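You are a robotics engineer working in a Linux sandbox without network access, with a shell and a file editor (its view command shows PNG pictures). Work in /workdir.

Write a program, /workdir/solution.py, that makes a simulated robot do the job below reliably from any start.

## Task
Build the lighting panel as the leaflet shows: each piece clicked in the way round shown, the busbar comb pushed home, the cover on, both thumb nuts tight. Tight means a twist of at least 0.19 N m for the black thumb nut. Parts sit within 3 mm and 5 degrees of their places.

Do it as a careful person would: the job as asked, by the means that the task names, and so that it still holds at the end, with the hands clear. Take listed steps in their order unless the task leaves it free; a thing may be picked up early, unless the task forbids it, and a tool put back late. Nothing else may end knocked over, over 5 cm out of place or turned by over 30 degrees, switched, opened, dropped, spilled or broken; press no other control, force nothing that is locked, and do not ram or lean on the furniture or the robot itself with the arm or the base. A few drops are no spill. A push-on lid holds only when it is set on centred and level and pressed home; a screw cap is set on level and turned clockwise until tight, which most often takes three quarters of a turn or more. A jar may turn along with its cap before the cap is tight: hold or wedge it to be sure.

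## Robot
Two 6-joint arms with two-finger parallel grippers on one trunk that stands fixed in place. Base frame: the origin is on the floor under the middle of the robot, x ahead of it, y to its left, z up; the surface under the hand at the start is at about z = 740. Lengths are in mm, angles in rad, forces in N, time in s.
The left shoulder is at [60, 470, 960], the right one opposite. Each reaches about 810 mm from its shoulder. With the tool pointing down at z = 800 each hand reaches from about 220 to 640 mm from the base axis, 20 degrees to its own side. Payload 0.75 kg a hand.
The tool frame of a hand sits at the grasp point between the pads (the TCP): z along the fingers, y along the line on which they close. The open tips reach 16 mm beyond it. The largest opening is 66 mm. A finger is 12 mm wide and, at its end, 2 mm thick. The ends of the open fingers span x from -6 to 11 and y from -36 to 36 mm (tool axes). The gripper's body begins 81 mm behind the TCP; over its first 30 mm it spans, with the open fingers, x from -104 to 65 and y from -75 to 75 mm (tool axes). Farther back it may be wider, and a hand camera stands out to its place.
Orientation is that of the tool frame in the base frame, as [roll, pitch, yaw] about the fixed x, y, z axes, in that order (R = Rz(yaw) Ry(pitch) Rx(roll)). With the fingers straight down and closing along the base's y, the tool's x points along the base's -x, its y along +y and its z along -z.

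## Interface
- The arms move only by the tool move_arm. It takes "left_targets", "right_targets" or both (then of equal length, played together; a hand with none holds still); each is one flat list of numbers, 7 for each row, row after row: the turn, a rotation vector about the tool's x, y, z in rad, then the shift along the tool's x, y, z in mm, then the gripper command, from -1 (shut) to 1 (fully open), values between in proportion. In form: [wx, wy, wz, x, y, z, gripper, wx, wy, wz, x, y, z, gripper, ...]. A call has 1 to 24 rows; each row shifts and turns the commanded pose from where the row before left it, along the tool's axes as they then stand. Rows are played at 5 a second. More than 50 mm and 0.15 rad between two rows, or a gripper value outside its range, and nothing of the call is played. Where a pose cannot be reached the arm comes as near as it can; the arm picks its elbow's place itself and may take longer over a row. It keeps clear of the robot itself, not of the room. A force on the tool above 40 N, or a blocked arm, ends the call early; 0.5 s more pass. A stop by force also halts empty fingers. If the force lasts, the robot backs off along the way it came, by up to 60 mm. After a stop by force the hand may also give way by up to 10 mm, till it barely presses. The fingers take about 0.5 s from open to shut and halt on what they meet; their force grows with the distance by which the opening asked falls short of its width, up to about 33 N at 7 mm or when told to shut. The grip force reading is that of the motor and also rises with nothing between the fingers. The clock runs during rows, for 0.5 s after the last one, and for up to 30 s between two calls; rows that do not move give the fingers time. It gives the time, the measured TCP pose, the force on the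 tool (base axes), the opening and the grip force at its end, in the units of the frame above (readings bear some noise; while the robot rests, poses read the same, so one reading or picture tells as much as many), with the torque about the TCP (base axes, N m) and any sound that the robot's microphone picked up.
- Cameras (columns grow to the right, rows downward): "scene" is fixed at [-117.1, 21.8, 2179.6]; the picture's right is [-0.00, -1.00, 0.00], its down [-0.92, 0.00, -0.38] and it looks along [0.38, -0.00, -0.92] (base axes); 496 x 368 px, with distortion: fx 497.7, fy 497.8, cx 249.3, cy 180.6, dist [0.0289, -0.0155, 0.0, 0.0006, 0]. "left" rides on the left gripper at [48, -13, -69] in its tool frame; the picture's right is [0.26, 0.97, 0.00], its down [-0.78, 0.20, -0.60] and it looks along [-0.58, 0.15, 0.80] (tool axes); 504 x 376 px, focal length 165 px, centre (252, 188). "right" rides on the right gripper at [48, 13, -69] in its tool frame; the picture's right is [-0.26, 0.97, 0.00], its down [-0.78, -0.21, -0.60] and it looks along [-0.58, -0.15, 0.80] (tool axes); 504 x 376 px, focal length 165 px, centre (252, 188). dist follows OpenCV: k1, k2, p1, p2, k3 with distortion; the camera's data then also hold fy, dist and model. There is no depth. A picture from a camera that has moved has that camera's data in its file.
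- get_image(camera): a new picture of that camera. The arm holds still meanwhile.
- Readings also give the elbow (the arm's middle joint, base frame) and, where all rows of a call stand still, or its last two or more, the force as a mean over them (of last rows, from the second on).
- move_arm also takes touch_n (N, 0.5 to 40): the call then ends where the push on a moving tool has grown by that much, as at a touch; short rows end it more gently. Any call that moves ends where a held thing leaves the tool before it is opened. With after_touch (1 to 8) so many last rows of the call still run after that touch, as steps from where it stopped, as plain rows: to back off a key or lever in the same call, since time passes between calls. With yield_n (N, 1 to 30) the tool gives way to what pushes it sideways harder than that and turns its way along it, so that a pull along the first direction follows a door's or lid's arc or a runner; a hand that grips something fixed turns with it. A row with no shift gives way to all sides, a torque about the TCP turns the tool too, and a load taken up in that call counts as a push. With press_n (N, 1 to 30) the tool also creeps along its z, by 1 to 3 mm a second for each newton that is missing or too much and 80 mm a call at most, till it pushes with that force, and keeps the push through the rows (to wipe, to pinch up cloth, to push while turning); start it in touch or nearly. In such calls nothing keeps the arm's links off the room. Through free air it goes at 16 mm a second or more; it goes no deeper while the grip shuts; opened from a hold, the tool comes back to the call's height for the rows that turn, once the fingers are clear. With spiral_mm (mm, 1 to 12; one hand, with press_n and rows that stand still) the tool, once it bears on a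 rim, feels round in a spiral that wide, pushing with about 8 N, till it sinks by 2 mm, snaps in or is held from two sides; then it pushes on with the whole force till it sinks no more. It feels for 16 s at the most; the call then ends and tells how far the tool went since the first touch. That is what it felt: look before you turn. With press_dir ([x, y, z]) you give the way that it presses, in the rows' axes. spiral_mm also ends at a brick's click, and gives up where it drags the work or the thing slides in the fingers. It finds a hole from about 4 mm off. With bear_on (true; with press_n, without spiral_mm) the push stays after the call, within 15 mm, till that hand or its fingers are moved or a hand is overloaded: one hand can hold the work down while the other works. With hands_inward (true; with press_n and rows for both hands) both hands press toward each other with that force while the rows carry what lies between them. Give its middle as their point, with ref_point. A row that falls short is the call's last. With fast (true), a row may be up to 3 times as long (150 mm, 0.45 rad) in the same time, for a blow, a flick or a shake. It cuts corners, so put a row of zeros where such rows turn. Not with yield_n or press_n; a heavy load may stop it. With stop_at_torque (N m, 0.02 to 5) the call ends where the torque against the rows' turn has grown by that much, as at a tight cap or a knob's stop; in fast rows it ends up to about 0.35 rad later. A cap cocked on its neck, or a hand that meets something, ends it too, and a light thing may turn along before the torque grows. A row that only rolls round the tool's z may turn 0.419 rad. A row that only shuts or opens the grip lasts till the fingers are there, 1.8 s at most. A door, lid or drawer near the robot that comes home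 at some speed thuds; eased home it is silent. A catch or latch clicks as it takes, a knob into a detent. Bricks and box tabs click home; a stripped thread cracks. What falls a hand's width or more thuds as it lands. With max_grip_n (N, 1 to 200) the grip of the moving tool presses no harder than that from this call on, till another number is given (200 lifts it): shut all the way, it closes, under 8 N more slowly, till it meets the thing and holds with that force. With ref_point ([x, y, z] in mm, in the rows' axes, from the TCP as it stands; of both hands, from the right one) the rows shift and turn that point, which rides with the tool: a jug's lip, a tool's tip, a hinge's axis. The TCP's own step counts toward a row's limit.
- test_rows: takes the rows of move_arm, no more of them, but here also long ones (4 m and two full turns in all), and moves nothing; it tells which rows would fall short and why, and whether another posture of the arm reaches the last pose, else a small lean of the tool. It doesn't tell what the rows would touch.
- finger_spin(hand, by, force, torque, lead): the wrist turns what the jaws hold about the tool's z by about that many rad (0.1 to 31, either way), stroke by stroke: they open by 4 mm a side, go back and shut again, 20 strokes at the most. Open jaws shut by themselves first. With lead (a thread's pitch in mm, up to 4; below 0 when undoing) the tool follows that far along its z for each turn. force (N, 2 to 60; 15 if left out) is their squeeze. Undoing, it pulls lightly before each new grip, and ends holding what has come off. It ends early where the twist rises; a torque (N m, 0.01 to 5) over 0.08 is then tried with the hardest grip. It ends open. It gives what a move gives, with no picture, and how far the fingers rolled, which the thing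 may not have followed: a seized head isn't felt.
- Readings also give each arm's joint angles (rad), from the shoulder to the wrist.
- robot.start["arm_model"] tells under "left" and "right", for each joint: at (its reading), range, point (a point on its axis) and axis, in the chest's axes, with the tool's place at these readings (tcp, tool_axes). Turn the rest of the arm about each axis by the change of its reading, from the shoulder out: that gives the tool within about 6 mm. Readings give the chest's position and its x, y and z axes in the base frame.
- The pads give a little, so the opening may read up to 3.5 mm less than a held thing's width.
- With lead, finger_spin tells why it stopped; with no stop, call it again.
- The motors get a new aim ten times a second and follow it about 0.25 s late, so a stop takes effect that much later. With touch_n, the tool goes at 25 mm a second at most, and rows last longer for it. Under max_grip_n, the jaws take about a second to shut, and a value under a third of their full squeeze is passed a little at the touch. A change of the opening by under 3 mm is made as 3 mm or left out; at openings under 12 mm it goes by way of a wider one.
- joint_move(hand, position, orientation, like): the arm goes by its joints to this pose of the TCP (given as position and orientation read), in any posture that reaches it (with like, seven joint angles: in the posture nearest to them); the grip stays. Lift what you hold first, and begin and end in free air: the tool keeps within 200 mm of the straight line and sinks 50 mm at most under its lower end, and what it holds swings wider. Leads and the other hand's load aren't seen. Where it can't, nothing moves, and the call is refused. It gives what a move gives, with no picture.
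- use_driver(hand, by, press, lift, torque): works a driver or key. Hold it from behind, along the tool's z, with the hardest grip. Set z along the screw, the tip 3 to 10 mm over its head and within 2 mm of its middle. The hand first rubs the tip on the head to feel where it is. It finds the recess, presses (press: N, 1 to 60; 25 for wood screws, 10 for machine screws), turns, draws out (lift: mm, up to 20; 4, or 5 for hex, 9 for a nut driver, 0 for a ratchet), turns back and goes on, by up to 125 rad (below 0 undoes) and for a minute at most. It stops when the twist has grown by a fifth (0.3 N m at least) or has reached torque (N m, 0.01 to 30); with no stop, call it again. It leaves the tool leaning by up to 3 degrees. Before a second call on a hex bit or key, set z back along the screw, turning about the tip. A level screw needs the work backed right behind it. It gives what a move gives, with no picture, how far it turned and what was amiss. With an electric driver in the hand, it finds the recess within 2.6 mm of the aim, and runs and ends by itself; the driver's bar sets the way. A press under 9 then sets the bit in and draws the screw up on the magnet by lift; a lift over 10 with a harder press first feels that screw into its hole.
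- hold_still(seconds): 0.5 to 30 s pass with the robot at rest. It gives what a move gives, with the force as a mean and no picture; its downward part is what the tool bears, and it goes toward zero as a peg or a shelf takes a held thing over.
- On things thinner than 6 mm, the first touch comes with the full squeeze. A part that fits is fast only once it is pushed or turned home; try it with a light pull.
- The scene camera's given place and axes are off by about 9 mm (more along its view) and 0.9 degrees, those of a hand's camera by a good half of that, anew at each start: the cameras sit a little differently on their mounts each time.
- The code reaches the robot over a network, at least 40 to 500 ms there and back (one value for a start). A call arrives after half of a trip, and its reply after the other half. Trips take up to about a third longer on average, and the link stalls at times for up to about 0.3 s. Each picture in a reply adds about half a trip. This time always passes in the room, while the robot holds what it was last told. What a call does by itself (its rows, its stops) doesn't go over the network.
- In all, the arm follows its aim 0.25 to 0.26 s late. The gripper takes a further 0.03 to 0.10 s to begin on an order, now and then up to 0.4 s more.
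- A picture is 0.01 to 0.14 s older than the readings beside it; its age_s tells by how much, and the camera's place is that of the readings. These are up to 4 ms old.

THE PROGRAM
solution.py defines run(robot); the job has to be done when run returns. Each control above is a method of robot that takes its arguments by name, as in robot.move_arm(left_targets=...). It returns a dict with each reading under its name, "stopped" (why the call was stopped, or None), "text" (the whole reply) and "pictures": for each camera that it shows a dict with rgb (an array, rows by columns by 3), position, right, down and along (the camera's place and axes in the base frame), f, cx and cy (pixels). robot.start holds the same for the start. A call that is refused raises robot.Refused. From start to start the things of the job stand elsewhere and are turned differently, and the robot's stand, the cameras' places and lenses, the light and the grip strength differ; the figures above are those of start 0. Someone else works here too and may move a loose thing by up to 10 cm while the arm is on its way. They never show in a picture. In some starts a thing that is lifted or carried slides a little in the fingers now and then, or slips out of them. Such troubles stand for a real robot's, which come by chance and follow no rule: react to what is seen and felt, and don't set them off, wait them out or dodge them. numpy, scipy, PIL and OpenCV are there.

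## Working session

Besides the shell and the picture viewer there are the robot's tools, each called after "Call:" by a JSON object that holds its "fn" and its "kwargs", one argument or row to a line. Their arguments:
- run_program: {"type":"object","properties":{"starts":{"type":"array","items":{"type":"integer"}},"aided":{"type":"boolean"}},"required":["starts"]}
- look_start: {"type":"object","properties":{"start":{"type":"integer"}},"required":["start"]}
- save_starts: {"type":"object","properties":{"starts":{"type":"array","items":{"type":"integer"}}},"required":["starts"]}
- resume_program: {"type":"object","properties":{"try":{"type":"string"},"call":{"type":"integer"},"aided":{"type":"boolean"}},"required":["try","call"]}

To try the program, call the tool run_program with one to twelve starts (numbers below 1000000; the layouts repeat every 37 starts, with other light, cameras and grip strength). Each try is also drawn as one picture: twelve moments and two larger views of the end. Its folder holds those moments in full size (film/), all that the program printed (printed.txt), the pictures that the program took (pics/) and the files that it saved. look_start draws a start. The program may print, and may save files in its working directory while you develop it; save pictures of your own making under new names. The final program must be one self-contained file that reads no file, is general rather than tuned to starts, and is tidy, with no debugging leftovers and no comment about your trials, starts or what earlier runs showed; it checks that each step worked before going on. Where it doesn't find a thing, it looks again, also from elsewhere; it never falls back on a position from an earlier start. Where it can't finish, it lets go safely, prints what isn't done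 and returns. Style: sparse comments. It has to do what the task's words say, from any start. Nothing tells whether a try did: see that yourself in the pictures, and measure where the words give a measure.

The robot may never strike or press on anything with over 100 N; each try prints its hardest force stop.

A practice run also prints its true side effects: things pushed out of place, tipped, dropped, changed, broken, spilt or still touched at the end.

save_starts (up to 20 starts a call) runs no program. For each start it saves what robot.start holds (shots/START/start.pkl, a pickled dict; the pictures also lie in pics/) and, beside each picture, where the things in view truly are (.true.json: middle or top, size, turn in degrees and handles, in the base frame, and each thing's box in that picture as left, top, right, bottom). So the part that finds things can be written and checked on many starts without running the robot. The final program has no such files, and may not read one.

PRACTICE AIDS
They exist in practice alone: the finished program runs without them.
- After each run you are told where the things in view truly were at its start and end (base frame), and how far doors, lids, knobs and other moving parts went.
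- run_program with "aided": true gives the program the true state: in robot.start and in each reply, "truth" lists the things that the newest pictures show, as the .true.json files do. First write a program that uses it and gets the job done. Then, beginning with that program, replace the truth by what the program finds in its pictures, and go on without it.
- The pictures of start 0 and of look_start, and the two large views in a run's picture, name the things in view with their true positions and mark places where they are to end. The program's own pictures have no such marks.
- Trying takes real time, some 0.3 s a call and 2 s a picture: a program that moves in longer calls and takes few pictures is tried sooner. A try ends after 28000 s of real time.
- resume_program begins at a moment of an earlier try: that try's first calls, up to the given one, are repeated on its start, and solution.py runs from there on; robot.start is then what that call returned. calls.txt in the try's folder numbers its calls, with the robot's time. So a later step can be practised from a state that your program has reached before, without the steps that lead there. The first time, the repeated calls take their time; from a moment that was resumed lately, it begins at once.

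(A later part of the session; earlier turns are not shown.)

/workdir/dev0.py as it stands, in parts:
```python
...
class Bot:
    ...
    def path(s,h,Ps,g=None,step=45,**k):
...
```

```bash
cd /workdir && python - <<'EOF'
import glob,json,os
for r,s,last in (('070',444,720),('070',438,630),('070',443,655),('071',446,712),('071',449,810)):
    ns=sorted(int(os.path.basename(f).split('_')[0]) for f in glob.glob('runs/%s_start%d/pics/*.png'%(r,s)))
    calls=[l.split() for l in open('runs/%s_start%d/calls.txt'%(r,s))]
    g=[c for c in calls if 'get_image' in c]
    print(s,len(ns),ns[:6],len(g),[c[0] for c in g[:6]],len(calls),ns[-3:],[c[0] for c in g[-3:]])
    k=ns.index(last)-(len(ns)-len(g)); print('   ',g[k-1:k+2])
EOF
cat > solution.py <<'EOF'
def run(robot):
    robot.get_image(camera='scene')
EOF
```

```text
444 140 [0, 0, 0, 6, 10, 14] 137 ['5', '8', '11', '13', '15', '18'] 1325 [1103, 1105, 1393] ['1037', '1039', '1323']
    [['649', '1502.3', 's', 'get_image'], ['661', '1524.9', 's', 'get_image'], ['664', '1532.0', 's', 'get_image']]
438 122 [0, 0, 0, 6, 9, 11] 119 ['5', '7', '9', '11', '13', '17'] 1277 [1042, 1045, 1340] ['979', '982', '1274']
    [['565', '1154.8', 's', 'get_image'], ['576', '1172.8', 's', 'get_image'], ['578', '1179.1', 's', 'get_image']]
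443 122 [0, 0, 0, 6, 9, 11] 119 ['5', '7', '9', '12', '14', '17'] 1246 [1033, 1035, 1311] ['970', '972', '1244']
    [['587', '1218.2', 's', 'get_image'], ['599', '1239.0', 's', 'get_image'], ['602', '1249.2', 's', 'get_image']]
446 136 [0, 0, 0, 6, 9, 13] 133 ['5', '7', '10', '13', '15', '19'] 1364 [1118, 1120, 1431] ['1053', '1055', '1362']
    [['643', '1463.3', 's', 'get_image'], ['654', '1483.0', 's', 'get_image'], ['656', '1489.1', 's', 'get_image']]
449 138 [0, 0, 0, 6, 10, 14] 135 ['5', '8', '11', '13', '15', '18'] 1434 [1191, 1193, 1499] ['1127', '1129', '1432']
    [['741', '1462.3', 's', 'get_image'], ['753', '1481.8', 's', 'get_image'], ['756', '1487.8', 's', 'get_image']]
```

Call:
{"fn": "resume_program", "kwargs": {
  "try": "071_start446",
  "call": 656
}}

```text
start 446: the program ran to its end; ended at 1490 s after 1 calls; force stops 0; side effects: none; picture: runs/073_start446/film.png
truly, at the start (base frame, mm): busbar comb middle [279.0, 20.0, 748.0], turned 77.0 degrees; white panel cover middle [391.0, 489.0, 766.0], turned -89.0 degrees; blue neutral bar middle [724.0, 515.0, 748.0], turned 78.0 degrees; green earth bar middle [601.0, 327.0, 748.0], turned 102.0 degrees; red main switch middle [576.0, -67.0, 758.0], turned -77.0 degrees; black earth leakage trip middle [330.0, -104.0, 778.0], turned -93.0 degrees; green breaker middle [317.0, -206.0, 778.0], turned -104.0 degrees; green breaker middle [456.0, -101.0, 778.0], turned -93.0 degrees; yellow breaker middle [382.0, -293.0, 778.0], turned -81.0 degrees; blue breaker middle [414.0, -54.0, 778.0], turned -96.0 degrees; blue breaker middle [441.0, -224.0, 778.0], turned -95.0 degrees; grey time switch middle [585.0, 58.0, 758.0], turned -154.0 degrees; white blanking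 piece middle [608.0, -368.0, 749.0], turned 170.0 degrees; black end stop middle [556.0, -270.0, 745.0], turned -34.0 degrees; black thumb nut middle [677.0, -219.0, 748.0], turned 21.0 degrees; black thumb nut middle [283.0, -349.0, 748.0], turned 66.0 degrees
truly, at the end (base frame, mm): busbar comb middle [383.0, 125.0, 762.0], turned -90.0 degrees; white panel cover middle [391.0, 489.0, 766.0], turned -89.0 degrees; blue neutral bar middle [495.0, 183.0, 756.0], turned 90.0 degrees; green earth bar middle [495.0, 67.0, 756.0], turned 90.0 degrees; red main switch middle [425.0, 215.0, 784.0], turned -90.0 degrees; black earth leakage trip middle [425.0, 179.0, 784.0], turned -90.0 degrees; green breaker middle [425.0, 134.0, 784.0], turned -90.0 degrees; green breaker middle [425.0, 152.0, 784.0], turned -91.0 degrees; yellow breaker middle [425.0, 116.0, 784.0], turned -90.0 degrees; blue breaker middle [425.0, 98.0, 784.0], turned -90.0 degrees; blue breaker middle [425.0, 80.0, 784.0], turned -90.0 degrees; grey time switch middle [425.0, 53.0, 782.0], turned -90.0 degrees; white blanking piece middle [425.0, 26.0, 779.0], turned -90.0 degrees; black end stop middle [425.0, 12.0, 763.0], turned 90.0 degrees; black thumb nut middle [677.0, -219.0, 748.0], turned 21.0 degrees; black thumb nut middle [283.0, -349.0, 748.0], turned 66.0 degrees
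```

Call:
{"fn": "resume_program", "kwargs": {
  "try": "071_start449",
  "call": 756
}}

```text
start 449: the program ran to its end; ended at 1488 s after 1 calls; force stops 0; side effects: none; picture: runs/074_start449/film.png
truly, at the start (base frame, mm): busbar comb middle [286.0, 46.0, 748.0], turned 94.0 degrees; white panel cover middle [409.0, 384.0, 766.0], turned 74.0 degrees; blue neutral bar middle [636.0, 127.0, 748.0], turned -173.0 degrees; green earth bar middle [628.0, 359.0, 748.0], turned 23.0 degrees; red main switch middle [363.0, -398.0, 758.0], turned -105.0 degrees; black earth leakage trip middle [338.0, -97.0, 758.0], turned -31.0 degrees; green breaker middle [504.0, -318.0, 778.0], turned -53.0 degrees; green breaker middle [486.0, -171.0, 778.0], turned -75.0 degrees; yellow breaker middle [340.0, -259.0, 778.0], turned -76.0 degrees; blue breaker middle [356.0, -199.0, 778.0], turned -88.0 degrees; blue breaker middle [536.0, -254.0, 778.0], turned -101.0 degrees; grey time switch middle [606.0, -166.0, 758.0], turned -61.0 degrees; white blanking piece middle [339.0, 35.0, 749.0], turned 84.0 degrees; black end stop middle [584.0, -450.0, 745.0], turned -54.0 degrees; black thumb nut middle [632.0, -279.0, 748.0], turned 162.0 degrees; black thumb nut middle [686.0, -257.0, 748.0], turned -164.0 degrees
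truly, at the end (base frame, mm): busbar comb middle [433.0, 75.0, 762.0], turned -90.0 degrees; white panel cover middle [409.0, 384.0, 766.0], turned 74.0 degrees; blue neutral bar middle [545.0, 133.0, 756.0], turned 90.0 degrees; green earth bar middle [545.0, 17.0, 756.0], turned -90.0 degrees; red main switch middle [475.0, 165.0, 784.0], turned -90.0 degrees; black earth leakage trip middle [475.0, 129.0, 784.0], turned -90.0 degrees; green breaker middle [475.0, 102.0, 784.0], turned -90.0 degrees; green breaker middle [475.0, 84.0, 784.0], turned -90.0 degrees; yellow breaker middle [475.0, 66.0, 784.0], turned -90.0 degrees; blue breaker middle [475.0, 30.0, 784.0], turned -90.0 degrees; blue breaker middle [475.0, 48.0, 784.0], turned -90.0 degrees; grey time switch middle [475.0, 3.0, 782.0], turned -90.0 degrees; white blanking piece middle [475.0, -24.0, 779.0], turned -90.0 degrees; black end stop middle [475.0, -38.0, 763.0], turned 90.0 degrees; black thumb nut middle [632.0, -279.0, 748.0], turned 162.0 degrees; black thumb nut middle [686.0, -257.0, 748.0], turned -164.0 degrees
```

Call:
{"fn": "resume_program", "kwargs": {
  "try": "070_start443",
  "call": 602
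}}

```text
start 443: the program ran to its end; ended at 1250 s after 1 calls; force stops 0; side effects: none; picture: runs/075_start443/film.png
truly, at the start (base frame, mm): busbar comb middle [239.0, 13.0, 748.0], turned -53.0 degrees; white panel cover middle [353.0, 393.0, 766.0], turned -96.0 degrees; blue neutral bar middle [251.0, 186.0, 748.0], turned -26.0 degrees; green earth bar middle [662.0, 210.0, 748.0], turned -119.0 degrees; red main switch middle [470.0, -458.0, 758.0], turned 133.0 degrees; black earth leakage trip middle [259.0, -207.0, 758.0], turned 98.0 degrees; green breaker middle [295.0, -346.0, 778.0], turned -90.0 degrees; green breaker middle [397.0, -238.0, 778.0], turned -84.0 degrees; yellow breaker middle [267.0, -411.0, 778.0], turned -112.0 degrees; blue breaker middle [278.0, -305.0, 778.0], turned -80.0 degrees; blue breaker middle [418.0, -363.0, 778.0], turned -85.0 degrees; grey time switch middle [546.0, -270.0, 758.0], turned -164.0 degrees; white blanking piece middle [557.0, -125.0, 749.0], turned 130.0 degrees; black end stop middle [362.0, -520.0, 745.0], turned -160.0 degrees; black thumb nut middle [604.0, -504.0, 748.0], turned -175.0 degrees; black thumb nut middle [373.0, -287.0, 748.0], turned 113.0 degrees
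truly, at the end (base frame, mm): busbar comb middle [333.0, -25.0, 762.0], turned -90.0 degrees; white panel cover middle [353.0, 393.0, 766.0], turned -96.0 degrees; blue neutral bar middle [445.0, 33.0, 756.0], turned 90.0 degrees; green earth bar middle [445.0, -83.0, 756.0], turned -90.0 degrees; red main switch middle [375.0, 65.0, 784.0], turned -90.0 degrees; black earth leakage trip middle [375.0, 29.0, 784.0], turned -90.0 degrees; green breaker middle [375.0, -16.0, 784.0], turned -90.0 degrees; green breaker middle [375.0, 2.0, 784.0], turned -90.0 degrees; yellow breaker middle [375.0, -34.0, 784.0], turned -90.0 degrees; blue breaker middle [375.0, -70.0, 783.0], turned -90.0 degrees; blue breaker middle [375.0, -52.0, 784.0], turned -90.0 degrees; grey time switch middle [375.0, -97.0, 782.0], turned -89.0 degrees; white blanking piece middle [375.0, -124.0, 779.0], turned -90.0 degrees; black end stop middle [375.0, -138.0, 763.0], turned -90.0 degrees; black thumb nut middle [604.0, -504.0, 748.0], turned -175.0 degrees; black thumb nut middle [373.0, -287.0, 748.0], turned 113.0 degrees
```

Call:
{"fn": "resume_program", "kwargs": {
  "try": "070_start438",
  "call": 578
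}}

```text
start 438: the program ran to its end; ended at 1179 s after 1 calls; force stops 0; side effects: none; picture: runs/076_start438/film.png
truly, at the start (base frame, mm): busbar comb middle [272.0, 141.0, 748.0], turned 30.0 degrees; white panel cover middle [373.0, 529.0, 766.0], turned -100.0 degrees; blue neutral bar middle [593.0, 183.0, 748.0], turned 128.0 degrees; green earth bar middle [614.0, 501.0, 748.0], turned -101.0 degrees; red main switch middle [567.0, -126.0, 758.0], turned -95.0 degrees; black earth leakage trip middle [307.0, -308.0, 758.0], turned -153.0 degrees; green breaker middle [325.0, -158.0, 778.0], turned -92.0 degrees; green breaker middle [425.0, -66.0, 778.0], turned -59.0 degrees; yellow breaker middle [312.0, -220.0, 778.0], turned -102.0 degrees; blue breaker middle [313.0, -95.0, 778.0], turned -124.0 degrees; blue breaker middle [454.0, -149.0, 778.0], turned -112.0 degrees; grey time switch middle [596.0, 31.0, 758.0], turned 22.0 degrees; white blanking piece middle [424.0, -369.0, 749.0], turned -162.0 degrees; black end stop middle [419.0, -251.0, 745.0], turned -35.0 degrees; black thumb nut middle [595.0, -217.0, 748.0], turned 99.0 degrees; black thumb nut middle [623.0, -275.0, 748.0], turned -21.0 degrees
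truly, at the end (base frame, mm): busbar comb middle [383.0, 175.0, 762.0], turned -90.0 degrees; white panel cover middle [373.0, 529.0, 766.0], turned -100.0 degrees; blue neutral bar middle [495.0, 233.0, 756.0], turned 90.0 degrees; green earth bar middle [495.0, 117.0, 756.0], turned 90.0 degrees; red main switch middle [425.0, 265.0, 784.0], turned -90.0 degrees; black earth leakage trip middle [425.0, 229.0, 784.0], turned -90.0 degrees; green breaker middle [425.0, 184.0, 784.0], turned -90.0 degrees; green breaker middle [425.0, 202.0, 784.0], turned -90.0 degrees; yellow breaker middle [425.0, 166.0, 784.0], turned -90.0 degrees; blue breaker middle [425.0, 148.0, 784.0], turned -90.0 degrees; blue breaker middle [425.0, 130.0, 784.0], turned -90.0 degrees; grey time switch middle [425.0, 103.0, 782.0], turned -90.0 degrees; white blanking piece middle [425.0, 76.0, 779.0], turned -90.0 degrees; black end stop middle [425.0, 62.0, 763.0], turned -90.0 degrees; black thumb nut middle [595.0, -217.0, 748.0], turned 99.0 degrees; black thumb nut middle [623.0, -275.0, 748.0], turned -21.0 degrees
```

```bash
cd /workdir && cp final_070.py solution.py && cmp solution.py runs/071_start453/solution.py && cmp solution.py runs/070_start438/solution.py && echo "restored, identical to the tested file" && wc -l solution.py
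```

```text
restored, identical to the tested file
2615 solution.py
```

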